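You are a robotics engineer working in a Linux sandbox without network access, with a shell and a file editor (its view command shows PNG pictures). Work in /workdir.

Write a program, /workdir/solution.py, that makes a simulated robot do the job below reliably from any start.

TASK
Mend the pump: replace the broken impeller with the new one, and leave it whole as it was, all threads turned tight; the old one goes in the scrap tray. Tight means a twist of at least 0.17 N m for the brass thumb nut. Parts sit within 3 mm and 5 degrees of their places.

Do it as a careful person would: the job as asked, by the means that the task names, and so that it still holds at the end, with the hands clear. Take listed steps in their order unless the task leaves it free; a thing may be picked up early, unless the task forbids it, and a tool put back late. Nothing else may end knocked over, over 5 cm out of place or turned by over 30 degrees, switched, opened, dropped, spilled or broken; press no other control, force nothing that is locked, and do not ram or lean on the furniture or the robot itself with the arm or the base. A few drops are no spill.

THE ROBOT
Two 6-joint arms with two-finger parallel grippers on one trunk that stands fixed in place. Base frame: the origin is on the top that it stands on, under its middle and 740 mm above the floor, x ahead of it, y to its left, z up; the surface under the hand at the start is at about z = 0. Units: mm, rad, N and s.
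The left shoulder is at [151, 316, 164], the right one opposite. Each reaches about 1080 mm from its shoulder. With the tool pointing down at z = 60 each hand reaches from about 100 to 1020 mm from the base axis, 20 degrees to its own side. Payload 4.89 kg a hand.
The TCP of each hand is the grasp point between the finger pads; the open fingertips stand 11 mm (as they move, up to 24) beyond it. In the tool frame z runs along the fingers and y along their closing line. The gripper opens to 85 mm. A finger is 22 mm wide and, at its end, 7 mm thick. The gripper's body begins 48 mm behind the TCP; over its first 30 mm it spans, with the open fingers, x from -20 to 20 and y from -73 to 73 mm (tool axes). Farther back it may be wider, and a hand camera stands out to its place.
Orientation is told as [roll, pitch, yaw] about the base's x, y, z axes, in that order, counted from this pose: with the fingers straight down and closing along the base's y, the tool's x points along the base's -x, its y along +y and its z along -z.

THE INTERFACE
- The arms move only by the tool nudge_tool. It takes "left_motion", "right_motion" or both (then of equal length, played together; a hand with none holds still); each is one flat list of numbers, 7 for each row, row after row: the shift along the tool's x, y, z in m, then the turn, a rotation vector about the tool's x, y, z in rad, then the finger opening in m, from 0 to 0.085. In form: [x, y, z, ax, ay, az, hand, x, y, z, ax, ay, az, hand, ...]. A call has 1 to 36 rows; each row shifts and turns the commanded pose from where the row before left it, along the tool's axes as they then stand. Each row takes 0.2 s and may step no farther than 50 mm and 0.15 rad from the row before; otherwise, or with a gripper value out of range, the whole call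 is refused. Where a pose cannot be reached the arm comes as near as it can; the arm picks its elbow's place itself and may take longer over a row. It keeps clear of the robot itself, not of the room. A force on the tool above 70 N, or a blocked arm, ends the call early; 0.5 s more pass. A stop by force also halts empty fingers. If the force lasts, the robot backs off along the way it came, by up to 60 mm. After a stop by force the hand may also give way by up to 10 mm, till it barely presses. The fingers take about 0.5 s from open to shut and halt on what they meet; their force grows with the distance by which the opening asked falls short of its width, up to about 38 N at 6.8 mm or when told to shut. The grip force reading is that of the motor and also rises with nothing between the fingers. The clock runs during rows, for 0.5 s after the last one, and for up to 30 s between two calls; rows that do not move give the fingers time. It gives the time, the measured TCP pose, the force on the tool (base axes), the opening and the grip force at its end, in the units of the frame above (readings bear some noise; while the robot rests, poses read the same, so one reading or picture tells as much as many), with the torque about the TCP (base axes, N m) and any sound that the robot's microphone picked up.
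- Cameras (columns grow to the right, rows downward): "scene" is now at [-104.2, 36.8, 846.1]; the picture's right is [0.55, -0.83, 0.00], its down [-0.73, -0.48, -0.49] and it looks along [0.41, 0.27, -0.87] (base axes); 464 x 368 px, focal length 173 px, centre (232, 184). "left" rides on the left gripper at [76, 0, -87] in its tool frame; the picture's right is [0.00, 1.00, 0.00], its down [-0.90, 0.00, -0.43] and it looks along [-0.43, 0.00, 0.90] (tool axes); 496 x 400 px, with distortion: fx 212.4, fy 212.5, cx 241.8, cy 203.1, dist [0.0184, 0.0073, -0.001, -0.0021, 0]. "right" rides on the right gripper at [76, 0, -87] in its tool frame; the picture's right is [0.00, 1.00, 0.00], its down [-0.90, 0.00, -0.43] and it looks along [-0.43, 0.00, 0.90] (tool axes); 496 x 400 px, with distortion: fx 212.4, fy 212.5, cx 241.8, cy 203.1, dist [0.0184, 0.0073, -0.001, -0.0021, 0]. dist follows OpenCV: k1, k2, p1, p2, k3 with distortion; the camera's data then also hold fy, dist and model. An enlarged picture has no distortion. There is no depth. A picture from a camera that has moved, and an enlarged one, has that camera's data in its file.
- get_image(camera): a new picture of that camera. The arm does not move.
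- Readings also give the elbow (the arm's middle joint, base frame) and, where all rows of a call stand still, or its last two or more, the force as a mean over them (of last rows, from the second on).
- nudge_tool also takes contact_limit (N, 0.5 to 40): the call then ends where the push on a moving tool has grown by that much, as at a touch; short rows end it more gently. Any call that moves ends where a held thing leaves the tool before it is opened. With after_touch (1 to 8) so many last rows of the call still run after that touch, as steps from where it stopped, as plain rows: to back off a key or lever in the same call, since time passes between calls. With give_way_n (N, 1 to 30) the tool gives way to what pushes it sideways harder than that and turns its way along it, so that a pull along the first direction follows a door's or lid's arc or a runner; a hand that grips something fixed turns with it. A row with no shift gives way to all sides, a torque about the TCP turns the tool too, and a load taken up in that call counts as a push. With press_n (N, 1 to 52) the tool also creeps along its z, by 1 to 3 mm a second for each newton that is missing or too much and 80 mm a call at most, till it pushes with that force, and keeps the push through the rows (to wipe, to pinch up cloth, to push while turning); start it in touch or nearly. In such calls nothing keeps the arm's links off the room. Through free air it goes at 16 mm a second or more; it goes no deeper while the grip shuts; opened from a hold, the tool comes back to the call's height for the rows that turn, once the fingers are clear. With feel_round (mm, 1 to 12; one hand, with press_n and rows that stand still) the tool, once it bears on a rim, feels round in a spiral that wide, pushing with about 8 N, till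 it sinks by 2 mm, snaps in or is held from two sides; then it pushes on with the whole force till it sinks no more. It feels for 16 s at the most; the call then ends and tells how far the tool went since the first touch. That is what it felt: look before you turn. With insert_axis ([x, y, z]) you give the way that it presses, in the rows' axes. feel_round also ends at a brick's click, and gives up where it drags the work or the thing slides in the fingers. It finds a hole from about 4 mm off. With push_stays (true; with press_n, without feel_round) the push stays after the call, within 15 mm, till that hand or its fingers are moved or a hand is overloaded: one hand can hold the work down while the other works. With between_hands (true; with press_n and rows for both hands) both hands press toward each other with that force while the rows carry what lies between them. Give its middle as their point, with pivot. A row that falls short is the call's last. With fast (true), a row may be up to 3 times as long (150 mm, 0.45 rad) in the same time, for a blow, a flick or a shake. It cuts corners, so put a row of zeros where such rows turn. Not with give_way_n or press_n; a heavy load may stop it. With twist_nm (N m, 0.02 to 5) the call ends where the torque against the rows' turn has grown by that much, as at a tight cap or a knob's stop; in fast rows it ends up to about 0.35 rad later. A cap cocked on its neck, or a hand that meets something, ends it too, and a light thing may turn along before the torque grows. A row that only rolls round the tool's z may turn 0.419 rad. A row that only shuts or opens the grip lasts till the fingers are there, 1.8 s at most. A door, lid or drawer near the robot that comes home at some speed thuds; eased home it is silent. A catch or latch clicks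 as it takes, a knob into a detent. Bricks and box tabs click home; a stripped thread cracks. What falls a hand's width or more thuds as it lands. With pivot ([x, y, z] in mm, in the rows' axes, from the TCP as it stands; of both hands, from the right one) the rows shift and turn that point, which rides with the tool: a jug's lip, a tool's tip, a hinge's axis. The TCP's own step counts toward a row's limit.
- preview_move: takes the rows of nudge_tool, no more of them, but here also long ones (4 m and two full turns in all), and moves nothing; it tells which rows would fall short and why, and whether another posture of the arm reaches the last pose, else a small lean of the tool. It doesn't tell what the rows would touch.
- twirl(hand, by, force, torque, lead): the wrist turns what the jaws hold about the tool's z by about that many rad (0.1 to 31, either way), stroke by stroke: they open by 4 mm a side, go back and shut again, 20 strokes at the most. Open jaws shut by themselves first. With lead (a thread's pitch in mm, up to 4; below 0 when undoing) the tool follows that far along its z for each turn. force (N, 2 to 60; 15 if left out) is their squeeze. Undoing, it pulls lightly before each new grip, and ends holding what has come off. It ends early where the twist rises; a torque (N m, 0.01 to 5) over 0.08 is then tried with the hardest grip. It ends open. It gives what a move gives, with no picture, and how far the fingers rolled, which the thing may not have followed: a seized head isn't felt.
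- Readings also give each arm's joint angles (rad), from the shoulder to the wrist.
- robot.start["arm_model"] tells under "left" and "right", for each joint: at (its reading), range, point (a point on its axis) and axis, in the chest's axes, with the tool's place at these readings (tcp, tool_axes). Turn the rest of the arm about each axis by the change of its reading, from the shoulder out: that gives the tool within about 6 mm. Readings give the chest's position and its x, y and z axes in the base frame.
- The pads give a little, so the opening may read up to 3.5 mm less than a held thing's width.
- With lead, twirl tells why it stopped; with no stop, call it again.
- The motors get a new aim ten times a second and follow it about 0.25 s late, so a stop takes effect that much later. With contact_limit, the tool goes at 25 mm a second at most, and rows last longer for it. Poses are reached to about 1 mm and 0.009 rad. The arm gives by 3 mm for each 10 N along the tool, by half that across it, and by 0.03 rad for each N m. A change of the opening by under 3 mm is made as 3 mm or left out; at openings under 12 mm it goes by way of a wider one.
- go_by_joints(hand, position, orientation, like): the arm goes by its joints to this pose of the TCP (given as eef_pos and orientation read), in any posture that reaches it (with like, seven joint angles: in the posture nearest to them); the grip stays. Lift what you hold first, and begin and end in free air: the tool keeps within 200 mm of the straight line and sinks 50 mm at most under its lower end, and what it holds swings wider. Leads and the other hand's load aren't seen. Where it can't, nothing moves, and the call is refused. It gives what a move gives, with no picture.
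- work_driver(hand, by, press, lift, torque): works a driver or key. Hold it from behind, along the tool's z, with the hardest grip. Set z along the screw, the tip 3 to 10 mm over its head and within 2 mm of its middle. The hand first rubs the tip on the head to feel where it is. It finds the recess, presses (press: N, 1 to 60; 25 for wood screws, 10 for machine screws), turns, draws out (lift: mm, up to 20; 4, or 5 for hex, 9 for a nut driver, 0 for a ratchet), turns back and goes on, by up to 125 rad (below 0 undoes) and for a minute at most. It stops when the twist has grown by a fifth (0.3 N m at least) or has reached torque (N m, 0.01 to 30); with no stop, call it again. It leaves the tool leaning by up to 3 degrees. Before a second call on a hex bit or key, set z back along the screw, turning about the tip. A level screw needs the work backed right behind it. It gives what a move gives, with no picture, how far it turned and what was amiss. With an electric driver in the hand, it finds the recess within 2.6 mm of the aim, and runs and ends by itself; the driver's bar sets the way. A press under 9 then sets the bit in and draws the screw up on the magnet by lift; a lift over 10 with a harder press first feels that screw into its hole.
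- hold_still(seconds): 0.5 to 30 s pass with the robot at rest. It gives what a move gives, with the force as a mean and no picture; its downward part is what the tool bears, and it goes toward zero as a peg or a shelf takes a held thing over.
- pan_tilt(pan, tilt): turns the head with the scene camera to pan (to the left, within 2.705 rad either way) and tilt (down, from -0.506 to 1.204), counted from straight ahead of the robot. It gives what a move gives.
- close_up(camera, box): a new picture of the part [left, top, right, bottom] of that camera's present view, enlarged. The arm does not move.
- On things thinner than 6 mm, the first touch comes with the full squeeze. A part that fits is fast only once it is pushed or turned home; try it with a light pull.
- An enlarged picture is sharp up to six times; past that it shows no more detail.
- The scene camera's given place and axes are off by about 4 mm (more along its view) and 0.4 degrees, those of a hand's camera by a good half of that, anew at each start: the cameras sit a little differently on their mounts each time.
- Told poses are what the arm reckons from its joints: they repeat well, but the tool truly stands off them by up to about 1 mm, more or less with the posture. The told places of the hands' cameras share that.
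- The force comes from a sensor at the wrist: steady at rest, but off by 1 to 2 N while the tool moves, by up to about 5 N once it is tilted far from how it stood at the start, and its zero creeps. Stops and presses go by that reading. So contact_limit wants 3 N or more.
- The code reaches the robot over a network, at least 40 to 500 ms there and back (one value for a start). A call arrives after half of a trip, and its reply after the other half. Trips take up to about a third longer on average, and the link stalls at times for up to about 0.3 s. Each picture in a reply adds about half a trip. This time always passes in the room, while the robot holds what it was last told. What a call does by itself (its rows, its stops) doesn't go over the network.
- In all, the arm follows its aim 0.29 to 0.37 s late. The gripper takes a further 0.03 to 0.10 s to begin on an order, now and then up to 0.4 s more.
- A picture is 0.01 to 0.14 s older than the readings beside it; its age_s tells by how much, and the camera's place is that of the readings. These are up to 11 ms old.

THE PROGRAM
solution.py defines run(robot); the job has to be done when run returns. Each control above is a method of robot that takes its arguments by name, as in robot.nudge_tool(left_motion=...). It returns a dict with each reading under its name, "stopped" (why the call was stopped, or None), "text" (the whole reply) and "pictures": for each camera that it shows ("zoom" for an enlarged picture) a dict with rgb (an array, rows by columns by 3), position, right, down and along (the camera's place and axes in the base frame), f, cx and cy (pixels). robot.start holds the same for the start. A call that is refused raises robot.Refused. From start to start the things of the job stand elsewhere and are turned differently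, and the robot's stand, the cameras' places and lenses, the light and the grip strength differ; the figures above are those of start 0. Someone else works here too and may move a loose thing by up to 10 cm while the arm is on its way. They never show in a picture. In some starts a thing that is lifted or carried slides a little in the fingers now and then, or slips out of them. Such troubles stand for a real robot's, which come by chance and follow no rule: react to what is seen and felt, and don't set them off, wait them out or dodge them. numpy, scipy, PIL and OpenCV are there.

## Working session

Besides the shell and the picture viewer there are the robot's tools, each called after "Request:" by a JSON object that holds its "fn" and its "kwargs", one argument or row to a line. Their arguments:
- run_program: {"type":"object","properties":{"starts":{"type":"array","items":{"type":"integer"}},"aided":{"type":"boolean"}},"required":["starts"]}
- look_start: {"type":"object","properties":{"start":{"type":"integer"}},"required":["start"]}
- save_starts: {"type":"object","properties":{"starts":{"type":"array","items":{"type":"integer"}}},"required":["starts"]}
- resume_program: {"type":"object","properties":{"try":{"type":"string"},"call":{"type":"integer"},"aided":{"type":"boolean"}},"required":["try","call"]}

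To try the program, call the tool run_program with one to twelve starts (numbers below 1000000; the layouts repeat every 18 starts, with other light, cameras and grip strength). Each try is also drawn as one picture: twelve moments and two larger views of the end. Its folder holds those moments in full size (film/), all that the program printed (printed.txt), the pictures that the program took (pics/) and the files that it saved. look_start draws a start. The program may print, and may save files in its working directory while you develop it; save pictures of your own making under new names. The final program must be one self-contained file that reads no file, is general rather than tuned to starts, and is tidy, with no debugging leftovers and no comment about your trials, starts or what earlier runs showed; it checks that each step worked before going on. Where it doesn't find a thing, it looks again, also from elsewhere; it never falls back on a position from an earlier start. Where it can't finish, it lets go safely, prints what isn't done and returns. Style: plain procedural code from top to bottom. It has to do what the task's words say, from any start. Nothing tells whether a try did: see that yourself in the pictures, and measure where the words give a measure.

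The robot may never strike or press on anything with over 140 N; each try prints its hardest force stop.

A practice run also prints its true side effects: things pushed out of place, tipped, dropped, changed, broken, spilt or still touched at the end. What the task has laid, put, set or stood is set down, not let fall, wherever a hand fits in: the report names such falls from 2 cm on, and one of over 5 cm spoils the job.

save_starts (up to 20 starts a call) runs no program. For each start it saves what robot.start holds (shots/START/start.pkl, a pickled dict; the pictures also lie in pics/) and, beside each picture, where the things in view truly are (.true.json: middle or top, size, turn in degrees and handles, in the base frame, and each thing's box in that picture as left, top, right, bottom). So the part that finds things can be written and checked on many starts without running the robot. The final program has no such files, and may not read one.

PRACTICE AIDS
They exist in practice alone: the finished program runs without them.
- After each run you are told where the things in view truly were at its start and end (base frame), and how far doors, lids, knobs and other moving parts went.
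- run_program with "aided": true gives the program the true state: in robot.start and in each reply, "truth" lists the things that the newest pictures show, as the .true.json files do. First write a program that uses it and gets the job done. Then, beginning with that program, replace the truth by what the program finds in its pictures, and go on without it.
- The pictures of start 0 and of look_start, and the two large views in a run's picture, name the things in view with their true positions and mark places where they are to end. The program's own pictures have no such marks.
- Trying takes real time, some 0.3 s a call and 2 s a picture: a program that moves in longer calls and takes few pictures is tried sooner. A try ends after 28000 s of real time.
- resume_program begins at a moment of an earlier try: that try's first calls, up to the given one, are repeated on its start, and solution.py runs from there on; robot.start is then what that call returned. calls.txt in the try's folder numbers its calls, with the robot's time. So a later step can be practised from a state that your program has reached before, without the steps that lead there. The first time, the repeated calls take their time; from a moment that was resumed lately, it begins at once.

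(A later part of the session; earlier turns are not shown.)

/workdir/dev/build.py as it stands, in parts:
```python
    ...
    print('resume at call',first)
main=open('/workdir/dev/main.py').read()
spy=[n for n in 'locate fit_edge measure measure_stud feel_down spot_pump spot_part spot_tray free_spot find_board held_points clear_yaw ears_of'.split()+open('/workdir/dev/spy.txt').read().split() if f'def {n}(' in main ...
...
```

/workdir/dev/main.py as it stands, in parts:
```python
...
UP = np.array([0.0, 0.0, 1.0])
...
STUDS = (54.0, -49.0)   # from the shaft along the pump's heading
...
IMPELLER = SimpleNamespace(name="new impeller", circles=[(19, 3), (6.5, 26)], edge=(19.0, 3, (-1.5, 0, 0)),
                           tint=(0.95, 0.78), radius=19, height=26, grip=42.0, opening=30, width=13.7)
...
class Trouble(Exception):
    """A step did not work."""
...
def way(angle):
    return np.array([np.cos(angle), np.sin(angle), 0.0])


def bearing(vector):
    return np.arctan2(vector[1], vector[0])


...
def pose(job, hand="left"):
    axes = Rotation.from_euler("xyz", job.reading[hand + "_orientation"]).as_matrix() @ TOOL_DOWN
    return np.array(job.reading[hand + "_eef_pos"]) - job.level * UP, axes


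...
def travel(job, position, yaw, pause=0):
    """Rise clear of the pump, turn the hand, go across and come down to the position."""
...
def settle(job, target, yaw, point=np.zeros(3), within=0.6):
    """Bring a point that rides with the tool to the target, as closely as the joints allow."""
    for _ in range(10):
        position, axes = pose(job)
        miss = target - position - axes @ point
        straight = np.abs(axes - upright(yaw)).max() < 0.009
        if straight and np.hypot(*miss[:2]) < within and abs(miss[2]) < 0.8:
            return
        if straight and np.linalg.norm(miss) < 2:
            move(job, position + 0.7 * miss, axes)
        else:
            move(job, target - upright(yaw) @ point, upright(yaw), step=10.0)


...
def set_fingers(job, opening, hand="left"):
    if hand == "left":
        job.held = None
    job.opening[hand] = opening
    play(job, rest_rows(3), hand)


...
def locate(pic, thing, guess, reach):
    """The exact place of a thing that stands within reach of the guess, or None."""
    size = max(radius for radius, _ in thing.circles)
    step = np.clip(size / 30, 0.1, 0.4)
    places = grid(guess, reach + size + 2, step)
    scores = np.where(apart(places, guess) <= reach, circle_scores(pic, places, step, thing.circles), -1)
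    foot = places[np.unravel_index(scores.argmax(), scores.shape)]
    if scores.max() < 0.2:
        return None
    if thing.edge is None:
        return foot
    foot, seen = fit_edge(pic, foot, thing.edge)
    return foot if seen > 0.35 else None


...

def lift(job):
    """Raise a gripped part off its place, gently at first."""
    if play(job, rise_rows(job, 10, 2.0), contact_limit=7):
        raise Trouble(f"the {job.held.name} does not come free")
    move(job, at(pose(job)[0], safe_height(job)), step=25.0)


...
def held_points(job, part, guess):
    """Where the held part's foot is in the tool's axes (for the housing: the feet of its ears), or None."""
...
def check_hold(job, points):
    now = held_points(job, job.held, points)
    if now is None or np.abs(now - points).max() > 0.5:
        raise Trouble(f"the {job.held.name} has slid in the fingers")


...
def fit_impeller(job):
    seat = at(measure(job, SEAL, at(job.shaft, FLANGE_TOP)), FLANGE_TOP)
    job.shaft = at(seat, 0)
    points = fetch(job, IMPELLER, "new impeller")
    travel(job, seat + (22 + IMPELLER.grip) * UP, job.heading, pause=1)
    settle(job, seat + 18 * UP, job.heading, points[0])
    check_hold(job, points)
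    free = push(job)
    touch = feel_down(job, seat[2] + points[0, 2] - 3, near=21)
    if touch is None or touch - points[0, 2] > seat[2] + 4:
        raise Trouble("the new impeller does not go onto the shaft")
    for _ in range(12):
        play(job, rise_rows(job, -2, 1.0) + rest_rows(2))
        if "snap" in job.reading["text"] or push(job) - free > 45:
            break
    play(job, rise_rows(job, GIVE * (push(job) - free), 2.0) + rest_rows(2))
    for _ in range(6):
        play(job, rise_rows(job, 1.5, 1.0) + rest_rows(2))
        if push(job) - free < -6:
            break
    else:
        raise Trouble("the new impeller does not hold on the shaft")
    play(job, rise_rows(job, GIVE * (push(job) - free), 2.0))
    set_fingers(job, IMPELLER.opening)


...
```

View /workdir/pics/a.png

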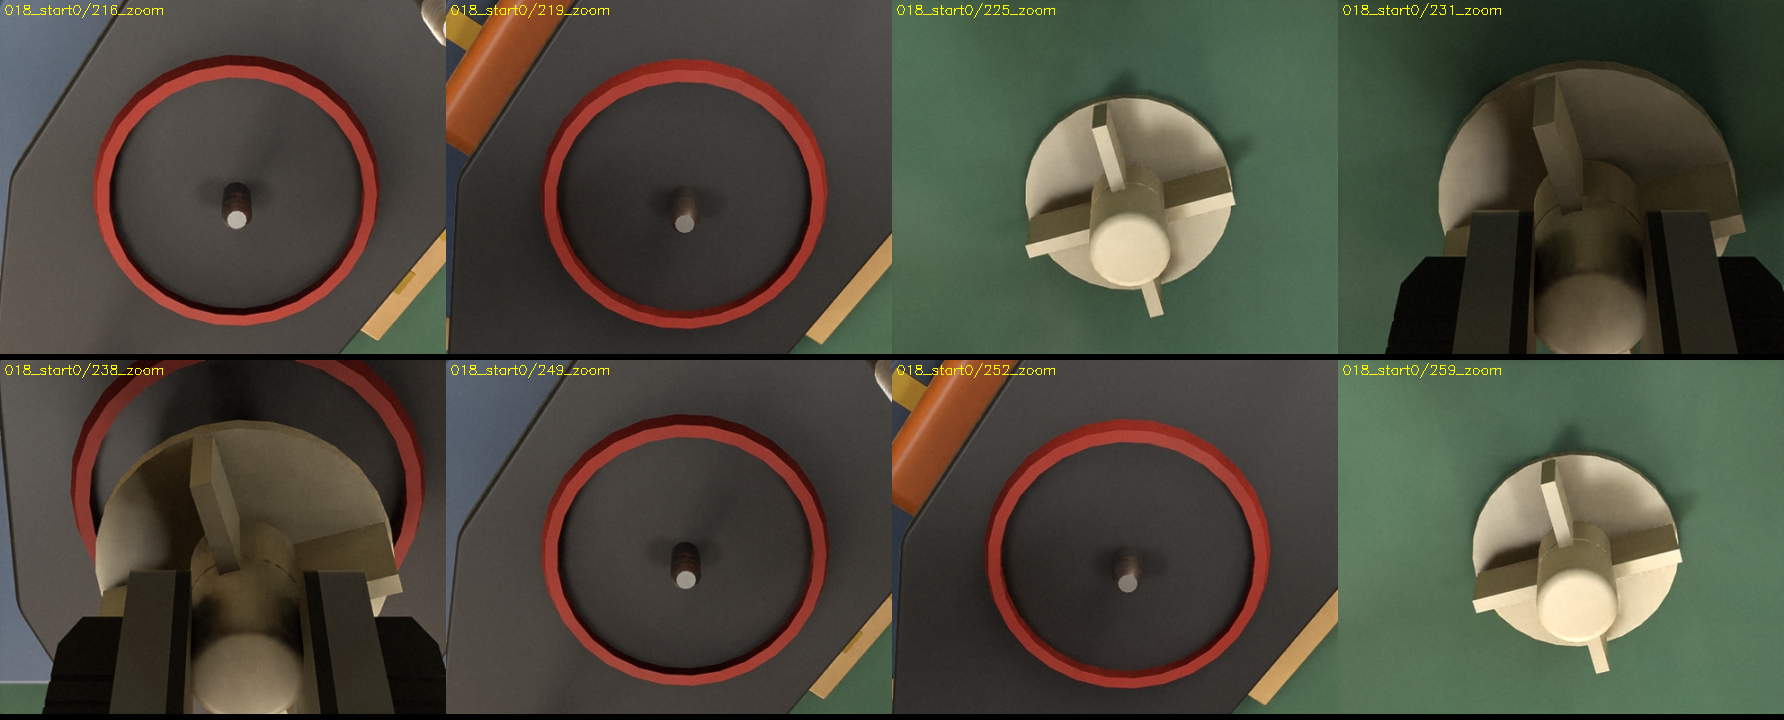

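```bash
cd /workdir; python3 - <<'E'
s=open('/workdir/dev/main.py').read()
old=s[s.index("    position, axes = pose(job)\n    guess = [foot] if"):s.index("    lift(job)\n    del job.lying[key]")]
new='''    position, axes = pose(job)
    points = np.array([foot] if ears is None else [foot + stud * way(bearing(ears[0] - ears[1])) for stud in STUDS])
    points = (points - position) @ axes
    points[:, 1] -= ((foot - position) @ axes)[1]
    if part is not IMPELLER:
        points = held_points(job, part, points)
    if points is None:
        set_fingers(job, part.opening)
        raise Trouble(f"the {part.name} does not sit right in the fingers")
'''
s=s.replace(old,new)
s=s.replace('''    travel(job, seat + (22 + IMPELLER.grip) * UP, job.heading, pause=1)
    settle(job, seat + 18 * UP, job.heading, points[0])
    check_hold(job, points)
''','''    travel(job, seat + (35 + IMPELLER.grip) * UP, job.heading)
    settle(job, seat + 26 * UP, job.heading, points[0])
''').replace("seat[2] + points[0, 2] - 3, near=21)","seat[2] + points[0, 2] - 3, near=18)")
s=s.replace("return foot if seen > 0.35 else None","return foot if seen > 0.45 else None")
open('/workdir/dev/main.py','w').write(s)
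E
python3 dev/build.py
```

```text
(no output)
```

Request:
{"fn": "run_program", "kwargs": {
  "starts": [0,1,2,3,4,5,6,7,8,9,15,17],
  "aided": true
}}

```text
start 0: the program ran to its end; ended at 762 s after 495 calls; force stops 0; side effects: none; picture: runs/019_start0/film.png
truly, at the start (base frame, mm): pump housing middle [343.0, 241.0, 105.0], turned -135.0 degrees; new impeller middle [239.0, 102.0, 24.0], turned 151.0 degrees; brass thumb nut middle [388.0, 268.0, 116.0], turned -135.0 degrees; brass thumb nut middle [315.0, 195.0, 116.0], turned -135.0 degrees; pump scrap top [562.0, 371.0, 15.0], turned -135.0 degrees; drain pump motor middle [350.0, 230.0, 65.0], turned -135.0 degrees; green work board middle [343.0, 237.0, 9.0], turned -135.0 degrees; scrap tray middle [562.0, 371.0, 22.0], turned -135.0 degrees
truly, at the end (base frame, mm): pump housing middle [344.0, 241.0, 105.0], turned -135.0 degrees; brass thumb nut middle [318.0, 83.0, 20.0], turned -100.0 degrees; brass thumb nut middle [168.0, 137.0, 20.0], turned -102.0 degrees; broken impeller middle [562.0, 372.0, 28.0], turned 44.0 degrees; pump scrap top [562.0, 372.0, 15.0], turned -135.0 degrees; drain pump motor middle [350.0, 230.0, 65.0], turned -135.0 degrees; green work board middle [343.0, 237.0, 9.0], turned -135.0 degrees
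the fingers missed the housing
the nut has slid in the fingers
the nut has slid in the fingers
the nut has slid in the fingers
the nut has slid in the fingers
the nut has slid in the fingers
the nut has slid in the fingers
Stopped: the nut has slid in the fingers. Not done: screw the first nut tight, screw the second nut tight.

start 1: the program ran to its end; ended at 773 s after 476 calls; force stops 0; side effects: none; picture: runs/019_start1/film.png
truly, at the start (base frame, mm): pump housing middle [343.0, 241.0, 105.0], turned -135.0 degrees; new impeller middle [465.0, 212.0, 24.0], turned -156.0 degrees; brass thumb nut middle [388.0, 268.0, 116.0], turned -135.0 degrees; brass thumb nut middle [315.0, 195.0, 116.0], turned -135.0 degrees; pump scrap top [562.0, 371.0, 15.0], turned -135.0 degrees; drain pump motor middle [350.0, 230.0, 65.0], turned -135.0 degrees; green work board middle [343.0, 237.0, 9.0], turned -135.0 degrees; scrap tray middle [562.0, 371.0, 22.0], turned -135.0 degrees
truly, at the end (base frame, mm): pump housing middle [344.0, 240.0, 105.0], turned -135.0 degrees; brass thumb nut middle [249.0, 126.0, 20.0], turned -90.0 degrees; brass thumb nut middle [316.0, 88.0, 20.0], turned -74.0 degrees; broken impeller middle [563.0, 371.0, 28.0], turned 44.0 degrees; pump scrap top [563.0, 371.0, 15.0], turned -135.0 degrees; drain pump motor middle [351.0, 230.0, 65.0], turned -135.0 degrees; green work board middle [343.0, 237.0, 9.0], turned -135.0 degrees
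the nut has slid in the fingers
the nut has slid in the fingers
the nut has slid in the fingers
the nut has slid in the fingers
the nut has slid in the fingers
the nut has slid in the fingers
Stopped: the nut has slid in the fingers. Not done: screw the first nut tight, screw the second nut tight.

start 2: the program ran to its end; ended at 842 s after 491 calls; force stops 0; side effects: none; picture: runs/019_start2/film.png
truly, at the start (base frame, mm): pump housing middle [343.0, 241.0, 105.0], turned -135.0 degrees; new impeller middle [235.0, 21.0, 24.0], turned -75.0 degrees; brass thumb nut middle [388.0, 268.0, 116.0], turned -135.0 degrees; brass thumb nut middle [315.0, 195.0, 116.0], turned -135.0 degrees; pump scrap top [562.0, 371.0, 15.0], turned -135.0 degrees; drain pump motor middle [350.0, 230.0, 65.0], turned -135.0 degrees; green work board middle [343.0, 237.0, 9.0], turned -135.0 degrees; scrap tray middle [562.0, 371.0, 22.0], turned -135.0 degrees
truly, at the end (base frame, mm): pump housing middle [342.0, 241.0, 105.0], turned -135.0 degrees; brass thumb nut middle [182.0, 193.0, 24.0], turned -132.0 degrees; brass thumb nut middle [247.0, 129.0, 20.0], turned -74.0 degrees; broken impeller middle [560.0, 371.0, 28.0], turned 45.0 degrees; pump scrap top [562.0, 372.0, 15.0], turned -135.0 degrees; drain pump motor middle [349.0, 230.0, 65.0], turned -135.0 degrees; green work board middle [343.0, 237.0, 9.0], turned -135.0 degrees
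the nut has slid in the fingers
the nut has slid in the fingers
the nut has slid in the fingers
the nut has slid in the fingers
the nut has slid in the fingers
the nut has slid in the fingers
Stopped: the nut has slid in the fingers. Not done: screw the first nut tight, screw the second nut tight.

start 3: the program ran to its end; ended at 799 s after 514 calls; force stops 0; side effects: none; picture: runs/019_start3/film.png
truly, at the start (base frame, mm): pump housing middle [343.0, 311.0, 105.0], turned -135.0 degrees; new impeller middle [223.0, 200.0, 24.0], turned 57.0 degrees; brass thumb nut middle [388.0, 339.0, 116.0], turned -135.0 degrees; brass thumb nut middle [315.0, 266.0, 116.0], turned -135.0 degrees; pump scrap top [562.0, 442.0, 15.0], turned -135.0 degrees; drain pump motor middle [350.0, 301.0, 65.0], turned -135.0 degrees; scrap tray middle [562.0, 442.0, 22.0], turned -135.0 degrees; green work board middle [343.0, 308.0, 9.0], turned -135.0 degrees
truly, at the end (base frame, mm): pump housing middle [344.0, 311.0, 105.0], turned -135.0 degrees; brass thumb nut middle [295.0, 165.0, 20.0], turned -37.0 degrees; brass thumb nut middle [238.0, 124.0, 20.0], turned -57.0 degrees; broken impeller middle [564.0, 442.0, 28.0], turned 45.0 degrees; pump scrap top [563.0, 442.0, 15.0], turned -135.0 degrees; drain pump motor middle [351.0, 300.0, 65.0], turned -135.0 degrees; green work board middle [343.0, 307.0, 9.0], turned -135.0 degrees
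the new impeller does not go onto the shaft
the nut has slid in the fingers
the nut has slid in the fingers
the nut has slid in the fingers
the nut has slid in the fingers
the nut has slid in the fingers
the nut has slid in the fingers
Stopped: the nut has slid in the fingers. Not done: screw the first nut tight, screw the second nut tight.

start 4: the program ran to its end; ended at 650 s after 356 calls; force stops 0; side effects: none; picture: runs/019_start4/film.png
truly, at the start (base frame, mm): pump housing middle [343.0, 241.0, 105.0], turned -135.0 degrees; new impeller middle [383.0, 99.0, 24.0], turned 24.0 degrees; brass thumb nut middle [388.0, 268.0, 116.0], turned -135.0 degrees; brass thumb nut middle [315.0, 195.0, 116.0], turned -135.0 degrees; pump scrap top [562.0, 371.0, 15.0], turned -135.0 degrees; drain pump motor middle [350.0, 230.0, 65.0], turned -135.0 degrees; scrap tray middle [562.0, 371.0, 22.0], turned -135.0 degrees; green work board middle [343.0, 237.0, 9.0], turned -135.0 degrees
truly, at the end (base frame, mm): pump housing middle [407.0, 408.0, 42.0], turned -135.0 degrees; new impeller middle [174.0, 142.0, 24.0], turned 11.0 degrees; brass thumb nut middle [249.0, 127.0, 20.0], turned -87.0 degrees; brass thumb nut middle [309.0, 86.0, 20.0], turned -88.0 degrees; broken impeller middle [562.0, 369.0, 28.0], turned 45.0 degrees; pump scrap top [562.0, 371.0, 15.0], turned -135.0 degrees; drain pump motor middle [350.0, 229.0, 65.0], turned -135.0 degrees; green work board middle [343.0, 237.0, 9.0], turned -135.0 degrees
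the new impeller does not go onto the shaft
the new impeller does not go onto the shaft
the new impeller does not go onto the shaft
the new impeller does not go onto the shaft
the new impeller does not go onto the shaft
the new impeller left the fingers
the new impeller does not go onto the shaft
Stopped: the new impeller does not go onto the shaft. Not done: press the new impeller on, put the housing back, screw the first nut tight, screw the second nut tight.

start 5: the program ran to its end; ended at 786 s after 454 calls; force stops 0; side effects: none; picture: runs/019_start5/film.png
truly, at the start (base frame, mm): pump housing middle [343.0, 241.0, 105.0], turned -135.0 degrees; new impeller middle [294.0, 102.0, 24.0], turned 145.0 degrees; brass thumb nut middle [388.0, 268.0, 116.0], turned -135.0 degrees; brass thumb nut middle [315.0, 195.0, 116.0], turned -135.0 degrees; pump scrap top [562.0, 371.0, 15.0], turned -135.0 degrees; drain pump motor middle [350.0, 230.0, 65.0], turned -135.0 degrees; green work board middle [343.0, 237.0, 9.0], turned -135.0 degrees; scrap tray middle [562.0, 371.0, 22.0], turned -135.0 degrees
truly, at the end (base frame, mm): pump housing middle [343.0, 239.0, 105.0], turned -135.0 degrees; brass thumb nut middle [216.0, 211.0, 22.0], turned -132.0 degrees; brass thumb nut middle [231.0, 145.0, 20.0], turned -88.0 degrees; broken impeller middle [560.0, 369.0, 28.0], turned 45.0 degrees; pump scrap top [562.0, 371.0, 15.0], turned -135.0 degrees; drain pump motor middle [350.0, 229.0, 65.0], turned -135.0 degrees; green work board middle [343.0, 237.0, 9.0], turned -135.0 degrees
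the nut has slid in the fingers
the nut has slid in the fingers
the fingers missed the nut
the nut has slid in the fingers
the nut has slid in the fingers
the nut has slid in the fingers
Stopped: the nut has slid in the fingers. Not done: screw the first nut tight, screw the second nut tight.

start 6: the program ran to its end; ended at 617 s after 368 calls; force stops 0; side effects: none; picture: runs/019_start6/film.png
truly, at the start (base frame, mm): pump housing middle [343.0, 241.0, 105.0], turned -135.0 degrees; new impeller middle [412.0, 127.0, 24.0], turned 29.0 degrees; brass thumb nut middle [388.0, 268.0, 116.0], turned -135.0 degrees; brass thumb nut middle [315.0, 195.0, 116.0], turned -135.0 degrees; pump scrap top [562.0, 371.0, 15.0], turned -135.0 degrees; drain pump motor middle [350.0, 230.0, 65.0], turned -135.0 degrees; green work board middle [343.0, 237.0, 9.0], turned -135.0 degrees; scrap tray middle [562.0, 371.0, 22.0], turned -135.0 degrees
truly, at the end (base frame, mm): pump housing middle [408.0, 408.0, 42.0], turned -135.0 degrees; new impeller middle [171.0, 139.0, 24.0], turned -14.0 degrees; brass thumb nut middle [251.0, 128.0, 20.0], turned -87.0 degrees; brass thumb nut middle [317.0, 86.0, 20.0], turned -76.0 degrees; broken impeller middle [565.0, 372.0, 28.0], turned 45.0 degrees; pump scrap top [563.0, 371.0, 15.0], turned -135.0 degrees; drain pump motor middle [351.0, 229.0, 65.0], turned -135.0 degrees; green work board middle [343.0, 237.0, 9.0], turned -135.0 degrees
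the new impeller does not go onto the shaft
the new impeller does not go onto the shaft
the new impeller does not go onto the shaft
the new impeller does not go onto the shaft
the new impeller does not go onto the shaft
the new impeller does not go onto the shaft
Stopped: the new impeller does not go onto the shaft. Not done: press the new impeller on, put the housing back, screw the first nut tight, screw the second nut tight.

start 7: the program ran to its end; ended at 693 s after 455 calls; force stops 0; side effects: none; picture: runs/019_start7/film.png
truly, at the start (base frame, mm): pump housing middle [343.0, 241.0, 105.0], turned -135.0 degrees; new impeller middle [277.0, 25.0, 24.0], turned -170.0 degrees; brass thumb nut middle [388.0, 268.0, 116.0], turned -135.0 degrees; brass thumb nut middle [315.0, 195.0, 116.0], turned -135.0 degrees; pump scrap top [562.0, 371.0, 15.0], turned -135.0 degrees; drain pump motor middle [350.0, 230.0, 65.0], turned -135.0 degrees; green work board middle [343.0, 237.0, 9.0], turned -135.0 degrees; scrap tray middle [562.0, 371.0, 22.0], turned -135.0 degrees
truly, at the end (base frame, mm): pump housing middle [343.0, 241.0, 105.0], turned -135.0 degrees; brass thumb nut middle [248.0, 129.0, 20.0], turned -90.0 degrees; brass thumb nut middle [323.0, 87.0, 20.0], turned -82.0 degrees; broken impeller middle [562.0, 372.0, 28.0], turned 45.0 degrees; pump scrap top [562.0, 372.0, 15.0], turned -135.0 degrees; drain pump motor middle [350.0, 231.0, 65.0], turned -135.0 degrees; green work board middle [343.0, 237.0, 9.0], turned -135.0 degrees
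the nut has slid in the fingers
the nut has slid in the fingers
the nut has slid in the fingers
the nut has slid in the fingers
the nut has slid in the fingers
the nut has slid in the fingers
Stopped: the nut has slid in the fingers. Not done: screw the first nut tight, screw the second nut tight.

start 8: the program ran to its end; ended at 884 s after 503 calls; force stops 0; side effects: none; picture: runs/019_start8/film.png
truly, at the start (base frame, mm): pump housing middle [343.0, 241.0, 105.0], turned -135.0 degrees; new impeller middle [240.0, 113.0, 24.0], turned -172.0 degrees; brass thumb nut middle [388.0, 268.0, 116.0], turned -135.0 degrees; brass thumb nut middle [315.0, 195.0, 116.0], turned -135.0 degrees; pump scrap top [562.0, 371.0, 15.0], turned -135.0 degrees; scrap tray middle [562.0, 371.0, 22.0], turned -135.0 degrees; drain pump motor middle [350.0, 230.0, 65.0], turned -135.0 degrees; green work board middle [343.0, 237.0, 9.0], turned -135.0 degrees
truly, at the end (base frame, mm): pump housing middle [343.0, 242.0, 105.0], turned -135.0 degrees; brass thumb nut middle [314.0, 86.0, 20.0], turned 38.0 degrees; brass thumb nut middle [170.0, 139.0, 20.0], turned -107.0 degrees; broken impeller middle [564.0, 374.0, 28.0], turned 29.0 degrees; pump scrap top [562.0, 372.0, 15.0], turned -135.0 degrees; drain pump motor middle [350.0, 231.0, 65.0], turned -135.0 degrees; green work board middle [343.0, 237.0, 9.0], turned -135.0 degrees
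the housing has slid in the fingers
the nut has slid in the fingers
the nut has slid in the fingers
the nut has slid in the fingers
the nut has slid in the fingers
the nut left the fingers
the nut has slid in the fingers
Stopped: the nut has slid in the fingers. Not done: screw the first nut tight, screw the second nut tight.

start 9: the program ran to its end; ended at 805 s after 479 calls; force stops 0; side effects: none; picture: runs/019_start9/film.png
truly, at the start (base frame, mm): pump housing middle [343.0, 311.0, 105.0], turned -135.0 degrees; new impeller middle [281.0, 95.0, 24.0], turned -116.0 degrees; brass thumb nut middle [388.0, 339.0, 116.0], turned -135.0 degrees; brass thumb nut middle [315.0, 266.0, 116.0], turned -135.0 degrees; pump scrap top [562.0, 442.0, 15.0], turned -135.0 degrees; scrap tray middle [562.0, 442.0, 22.0], turned -135.0 degrees; drain pump motor middle [350.0, 301.0, 65.0], turned -135.0 degrees; green work board middle [343.0, 308.0, 9.0], turned -135.0 degrees
truly, at the end (base frame, mm): pump housing middle [344.0, 310.0, 105.0], turned -135.0 degrees; brass thumb nut middle [259.0, 189.0, 20.0], turned -119.0 degrees; brass thumb nut middle [323.0, 157.0, 20.0], turned -87.0 degrees; broken impeller middle [562.0, 440.0, 28.0], turned 44.0 degrees; pump scrap top [562.0, 442.0, 15.0], turned -135.0 degrees; drain pump motor middle [351.0, 300.0, 65.0], turned -135.0 degrees; green work board middle [343.0, 307.0, 9.0], turned -135.0 degrees
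the nut has slid in the fingers
the nut has slid in the fingers
the nut has slid in the fingers
the nut has slid in the fingers
the nut has slid in the fingers
the nut has slid in the fingers
Stopped: the nut has slid in the fingers. Not done: screw the first nut tight, screw the second nut tight.

start 15: the program ran to its end; ended at 521 s after 328 calls; force stops 0; side effects: none; picture: runs/019_start15/film.png
truly, at the start (base frame, mm): pump housing middle [343.0, 311.0, 105.0], turned -135.0 degrees; new impeller middle [257.0, 227.0, 24.0], turned 50.0 degrees; brass thumb nut middle [315.0, 266.0, 116.0], turned -135.0 degrees; pump scrap top [562.0, 442.0, 15.0], turned -135.0 degrees
truly, at the end (base frame, mm): pump housing middle [406.0, 480.0, 42.0], turned -135.0 degrees; new impeller middle [203.0, 154.0, 24.0], turned -156.0 degrees; brass thumb nut middle [298.0, 163.0, 20.0], turned -54.0 degrees; broken impeller middle [561.0, 443.0, 28.0], turned 45.0 degrees; pump scrap top [562.0, 442.0, 15.0], turned -135.0 degrees; drain pump motor middle [349.0, 301.0, 65.0], turned -135.0 degrees; green work board middle [343.0, 308.0, 9.0], turned -135.0 degrees; scrap tray middle [562.0, 442.0, 22.0], turned -135.0 degrees
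the new impeller does not go onto the shaft
the new impeller left the fingers
the new impeller is not seen
the new impeller is not seen
the new impeller is not seen
the new impeller is not seen
the new impeller is not seen
Stopped: the new impeller is not seen. Not done: press the new impeller on, put the housing back, screw the first nut tight, screw the second nut tight.

start 17: the program ran to its end; ended at 827 s after 473 calls; force stops 0; side effects: none; picture: runs/019_start17/film.png
truly, at the start (base frame, mm): pump housing middle [307.0, 276.0, 105.0], turned -135.0 degrees; new impeller middle [234.0, 159.0, 24.0], turned 138.0 degrees; brass thumb nut middle [353.0, 303.0, 116.0], turned -135.0 degrees; brass thumb nut middle [280.0, 231.0, 116.0], turned -135.0 degrees; pump scrap top [527.0, 407.0, 15.0], turned -135.0 degrees; scrap tray middle [527.0, 407.0, 22.0], turned -135.0 degrees; drain pump motor middle [315.0, 265.0, 65.0], turned -135.0 degrees
truly, at the end (base frame, mm): pump housing middle [307.0, 276.0, 105.0], turned -135.0 degrees; brass thumb nut middle [246.0, 82.0, 20.0], turned -76.0 degrees; brass thumb nut middle [160.0, 133.0, 20.0], turned -78.0 degrees; broken impeller middle [525.0, 406.0, 28.0], turned 45.0 degrees; pump scrap top [527.0, 407.0, 15.0], turned -135.0 degrees; drain pump motor middle [314.0, 265.0, 65.0], turned -135.0 degrees; green work board middle [307.0, 272.0, 9.0], turned -135.0 degrees
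the nut has slid in the fingers
the nut has slid in the fingers
the nut has slid in the fingers
the nut has slid in the fingers
the nut has slid in the fingers
the nut has slid in the fingers
Stopped: the nut has slid in the fingers. Not done: screw the first nut tight, screw the second nut tight.
```

```bash
cd /workdir; wc -l dev/main.py; sed -n 1,330p dev/main.py
```

```text
948 dev/main.py
"""Mend the pump: nuts off, housing off, old impeller to the tray, new one on, housing on, nuts tight.

The left hand does the work and finds everything with its own camera. The right hand holds the motor
down while the old impeller is pulled. Lengths are in mm, heights are over the table, and the place of
a part is the middle of its foot.
"""
from types import SimpleNamespace

import cv2
import numpy as np
from scipy.ndimage import gaussian_filter1d
from scipy.optimize import least_squares
from scipy.spatial.transform import Rotation

UP = np.array([0.0, 0.0, 1.0])
TOOL_DOWN = np.diag([-1.0, 1.0, -1.0])
ARM_OFFSET = 134.0      # the hand stands this far beside the plane of its arm
WRIST_LIMIT = 2.9
STROKE = 2 * WRIST_LIMIT
GIVE = 0.3              # mm for each N along the tool
TIP = 23.6              # shut fingertips beyond the TCP
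CAMERA_OUT = 76.0
RIGHT_REST = np.array([380.0, -260.0, 320.0])

BOARD_TOP = 11.0
TRAY_FLOOR = 15.0
FLANGE_TOP = 74.0
EAR_TOP = 108.0
THREAD_START = 114.0
STUD_TOP = 118.0
CLEAR = 142.0           # whatever is above this clears the whole pump
STUDS = (54.0, -49.0)   # from the shaft along the pump's heading
PITCH = 1.0
TIGHT = 0.17

# circles: (radius, height) of the level circles that a thing shows. edge: the one that is measured, with
# the weights of log red, green and blue that rise across it outward. tint: green / red and blue / red.
# grip: height of the TCP over the foot. opening and width: of the fingers before and in the grip.
NUT = SimpleNamespace(name="nut", circles=[(12, 17), (3, 17)], edge=(3.0, 17, (1, 1, -0.5)), tint=(0.79, 0.33),
                      radius=12.5, height=17, grip=29.5, opening=38, width=24.5)
HOUSING = SimpleNamespace(name="housing", circles=[(10.6, 61), (13.5, 61), (30, 36)], edge=(10.6, 61, (0.5, 0.5, 0.5)),
                          tint=(1.0, 1.0), radius=62, height=61, grip=64.0, opening=46, width=28.3)
IMPELLER = SimpleNamespace(name="new impeller", circles=[(19, 3), (6.5, 26)], edge=(19.0, 3, (-1.5, 0, 0)),
                           tint=(0.95, 0.78), radius=19, height=26, grip=42.0, opening=30, width=13.7)
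OLD_IMPELLER = SimpleNamespace(**{**vars(IMPELLER), "name": "old impeller", "tint": (0.7, 0.42)})
EAR = SimpleNamespace(name="ear", circles=[(3.3, 34), (9, 34)], edge=(3.3, 34, (0.5, 0.5, 0.5)))
SEAL = SimpleNamespace(name="seal", circles=[(22, 3), (24.7, 3)], edge=(24.7, 0.6, (-1, 1, 0)))
STUD = SimpleNamespace(name="stud", circles=[(2.2, 0), (3, -1)], edge=None)
BOARD_COLOUR = np.array([60.0, 82.0, 65.0])


class Trouble(Exception):
    """A step did not work."""


class Dropped(Trouble):
    """A part has left the fingers."""


# ---------------------------------------------------------------- geometry

def way(angle):
    return np.array([np.cos(angle), np.sin(angle), 0.0])


def bearing(vector):
    return np.arctan2(vector[1], vector[0])


def wrap(angle):
    return (angle + np.pi) % (2 * np.pi) - np.pi


def at(place, z):
    return np.array([place[0], place[1], z], float)


def apart(a, b):
    return np.linalg.norm((np.asarray(a) - b)[..., :2], axis=-1)


def upright(yaw):
    """Tool axes with the fingers down and the camera looking toward yaw."""
    return Rotation.from_euler("z", yaw).as_matrix() @ TOOL_DOWN


def stud_place(job, which, z):
    return at(job.shaft + STUDS[which] * way(job.heading), z)


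# ---------------------------------------------------------------- motion

def pose(job, hand="left"):
    axes = Rotation.from_euler("xyz", job.reading[hand + "_orientation"]).as_matrix() @ TOOL_DOWN
    return np.array(job.reading[hand + "_eef_pos"]) - job.level * UP, axes


def height(job):
    return pose(job)[0][2]


def tool_yaw(job):
    return bearing(-pose(job)[1][:, 0])


def push(job, hand="left"):
    """The force with which the tool bears downward."""
    return job.reading.get(hand + "_mean force", job.reading[hand + "_contact_force"])[2]


def twist(job):
    return job.reading["left_wrist_torque"][2]


def rest_rows(count):
    return [[0.0] * 6] * count


def roll_rows(angle, most=0.415):
    count = int(np.ceil(abs(angle) / most))
    return [[0, 0, 0, 0, 0, angle / count] for _ in range(count)]


def line_rows(job, position, axes, step, hand="left"):
    start, now = pose(job, hand)
    turn = Rotation.from_matrix(now.T @ axes).as_rotvec()
    count = int(np.ceil(max(1, np.linalg.norm(position - start) / step, np.linalg.norm(turn) / 0.14)))
    rows = []
    for _ in range(count):
        rows.append([*(now.T @ (position - start) / count), *(turn / count)])
        now = now @ Rotation.from_rotvec(turn / count).as_matrix()
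    return rows


def rise_rows(job, by, step, hand="left"):
    position, axes = pose(job, hand)
    return line_rows(job, position + by * UP, axes, step, hand)


def play(job, rows, hand="left", **limits):
    """Play rows of shift and turn with the hand's present opening; tell whether they were stopped."""
    for first in range(0, len(rows), 36):
        motion = [[*np.divide(row[:3], 1000), *row[3:], job.opening[hand] / 1000] for row in rows[first:first + 36]]
        job.reading = job.robot.nudge_tool(**{hand + "_motion": np.ravel(motion).tolist()}, **limits)
        if job.held and job.reading["left_opening"] < job.held.width - 6:
            name, job.held = job.held.name, None
            raise Dropped(f"the {name} left the fingers")
        if job.reading["stopped"]:
            return True
    return False


def move(job, position, axes=None, hand="left", step=40.0, pause=0):
    """A straight move through free air."""
    axes = upright(tool_yaw(job)) if axes is None else axes
    stopped = play(job, line_rows(job, position, axes, step, hand) + rest_rows(pause), hand)
    if stopped or np.linalg.norm(pose(job, hand)[0] - position) > 6:
        raise Trouble(f"the {hand} hand did not get to {np.round(position)}")


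def roll_wrist(job, angle):
    play(job, roll_rows(job.reading["left_joint angles"][6] - angle))


def arm_swing(job, place):
    """The yaw that the left tool has over this place when its wrist joint is at zero."""
    return bearing(place - job.base) + np.arcsin(min(1.0, ARM_OFFSET / apart(place, job.base)))


def safe_height(job):
    return CLEAR + (job.held.grip if job.held else TIP + 10)


def travel(job, position, yaw, pause=0):
    """Rise clear of the pump, turn the hand, go across and come down to the position."""
    over = max(safe_height(job), position[2])
    if height(job) < safe_height(job) - 5:
        move(job, at(pose(job)[0], safe_height(job)))
    swing = arm_swing(job, position)
    wrist = np.clip(wrap(yaw - swing), -WRIST_LIMIT, WRIST_LIMIT)
    if abs(wrist - job.reading["left_joint angles"][6]) > 0.5:
        roll_wrist(job, wrist)
    if position[2] < over:
        move(job, at(position, over), upright(swing + wrist))
    move(job, position, upright(swing + wrist), pause=pause)


def settle(job, target, yaw, point=np.zeros(3), within=0.6):
    """Bring a point that rides with the tool to the target, as closely as the joints allow."""
    for _ in range(10):
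        position, axes = pose(job)
        miss = target - position - axes @ point
        straight = np.abs(axes - upright(yaw)).max() < 0.009
        if straight and np.hypot(*miss[:2]) < within and abs(miss[2]) < 0.8:
            return
        if straight and np.linalg.norm(miss) < 2:
            move(job, position + 0.7 * miss, axes)
        else:
            move(job, target - upright(yaw) @ point, upright(yaw), step=10.0)


def feel_down(job, lowest, near=8.0, limit=4.0):
    """Lower the left hand, slowly over the last stretch; give the height at which it touches, or None."""
    way_down = height(job) - lowest
    quick = max(0.0, way_down - near)
    rows = (rise_rows(job, -quick, 3.0) if quick else []) + rise_rows(job, quick - way_down, 1.0)
    free = push(job)
    if play(job, rows, contact_limit=limit):
        return height(job) + GIVE * (push(job) - free)
    return None


def set_fingers(job, opening, hand="left"):
    if hand == "left":
        job.held = None
    job.opening[hand] = opening
    play(job, rest_rows(3), hand)


def grip(job, part):
    set_fingers(job, 0)
    if abs(job.reading["left_opening"] - part.width) > 2.5:
        set_fingers(job, part.opening)
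        raise Trouble(f"the fingers missed the {part.name}")
    job.held = part


def clear_yaw(job, foot, part, choices=None):
    """The yaw at which the hand, gripping the part at this place, stays farthest from everything else."""
    ahead, left = way(job.heading), way(job.heading + np.pi / 2)
    pump = [(0, 0, 40, 135), (40, 0, 28, 125), (-40, 0, 28, 125), (0, 40, 22, 110)]
    pump += [(a, b, 45, 20) for a in (-45, 0, 45) for b in (-22, 22)]
    things = [(job.shaft + a * ahead + b * left, radius, top) for a, b, radius, top in pump]
    things += [(job.base, 110, 400), (np.zeros(3), 70, 900)]
    things += [thing for thing in job.lying.values() if apart(thing[0], foot) > 8]
    half = part.opening / 2
    hand = [(0, 0, 45, 48), (CAMERA_OUT, 0, 35, 55)]
    hand += [(0, side * y, radius, bottom) for side in (-1, 1)
             for y, radius, bottom in ((half + 4, 12, -24), (half + 20, 18, 0), (45, 28, 25))]

    def merit(yaw):
        gaps = [apart(foot + upright(yaw) @ [x, y, 0], place) - radius - size
                for x, y, radius, bottom in hand for place, size, top in things
                if top + 5 > foot[2] + part.grip + bottom]
        wrist = wrap(yaw - arm_swing(job, foot))
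        return min(gaps + [25.0]) - 100 * (abs(wrist) > WRIST_LIMIT - 0.2) - abs(wrap(yaw - job.heading))

    return max(job.heading + np.arange(24) * np.pi / 12 if choices is None else choices, key=merit)


# ---------------------------------------------------------------- pictures

def frame_of(pic):
    return np.column_stack([pic["right"], pic["down"], pic["along"]])


def with_frame(pic, position, frame):
    return {**pic, "position": position, "right": frame[:, 0], "down": frame[:, 1], "along": frame[:, 2]}


def corrected(job, pic):
    """A picture of the left hand with its camera's true place and a neutral colour cast."""
    frame = frame_of(pic)
    pic = with_frame(pic, pic["position"] - job.level * UP + frame @ job.lens[:3],
                     frame @ Rotation.from_rotvec(job.lens[3:6]).as_matrix())
    scale = 1 + job.lens[6]
    return {**pic, "f": pic["f"] * scale, "fy": pic.get("fy", pic["f"]) * scale,
            "rgb": (pic["rgb"] * job.gains).astype(np.float32)}


def picture(job):
    return corrected(job, job.robot.get_image(camera="left")["pictures"]["left"])


def close_up(job, centre, radius):
    """An enlarged picture of the left hand that shows a level disc."""
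    position, axes = pose(job)
    view = with_frame(job.robot.start["pictures"]["left"], position + axes @ job.mount[0], axes @ job.mount[1])
    u, v = project(view, [centre + radius * way(a) for a in np.arange(12) * np.pi / 6])
    rows, columns = view["rgb"].shape[:2]
    share = np.clip(max(np.ptp(u) / columns, np.ptp(v) / rows), 1 / 6, 0.9)
    left = np.clip((u.min() + u.max() - share * columns) / 2, 0, columns * (1 - share))
    top = np.clip((v.min() + v.max() - share * rows) / 2, 0, rows * (1 - share))
    box = [int(left), int(top), int(left + share * columns), int(top + share * rows)]
    return corrected(job, job.robot.close_up(camera="left", box=box)["pictures"]["zoom"])


def project(pic, points):
    d = np.asarray(points, float) - pic["position"]
    depth = np.maximum(d @ pic["along"], 1.0)
    x, y = d @ pic["right"] / depth, d @ pic["down"] / depth
    if "dist" in pic:
        k1, k2, p1, p2, k3 = pic["dist"]
        r2 = np.minimum(x * x + y * y, 4.0)
        g = 1 + r2 * (k1 + r2 * (k2 + r2 * k3))
        x, y = x * g + 2 * p1 * x * y + p2 * (r2 + 2 * x * x), y * g + p1 * (r2 + 2 * y * y) + 2 * p2 * x * y
    return pic["cx"] + pic["f"] * x, pic["cy"] + pic.get("fy", pic["f"]) * y


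def colours_at(pic, points):
    u, v = project(pic, points)
    return cv2.remap(pic["rgb"].astype(np.float32), np.float32(u - 0.5), np.float32(v - 0.5), cv2.INTER_LINEAR)


def grid(centre, half, step):
    line = np.arange(-round(half / step), round(half / step) + 1) * step
    x, y = np.meshgrid(line, line)
    return centre + np.dstack([x, y, np.zeros_like(x)])


def top_view(pic, places):
    return cv2.GaussianBlur(colours_at(pic, places), (0, 0), 1.0)


def is_green(view):
    return (view[..., 1] > 1.06 * view[..., 0] + 1) & (view[..., 1] > 1.04 * view[..., 2] + 1)


def has_tint(view, tint):
    red = view[..., 0] + 1
    return (np.abs(view[..., 1] / red - tint[0]) < 0.13) & (np.abs(view[..., 2] / red - tint[1]) < 0.17) & (red > 25)


def largest_patch(mask):
    _, labels, stats, _ = cv2.connectedComponentsWithStats(np.uint8(mask))
    return mask & (labels == 1 + np.argmax(stats[1:, cv2.CC_STAT_AREA])) if mask.any() else mask


def circle_scores(pic, places, step, circles):
    """For each place, from -1 to 1, how well the picture's edges follow the circles of a thing standing there."""
```

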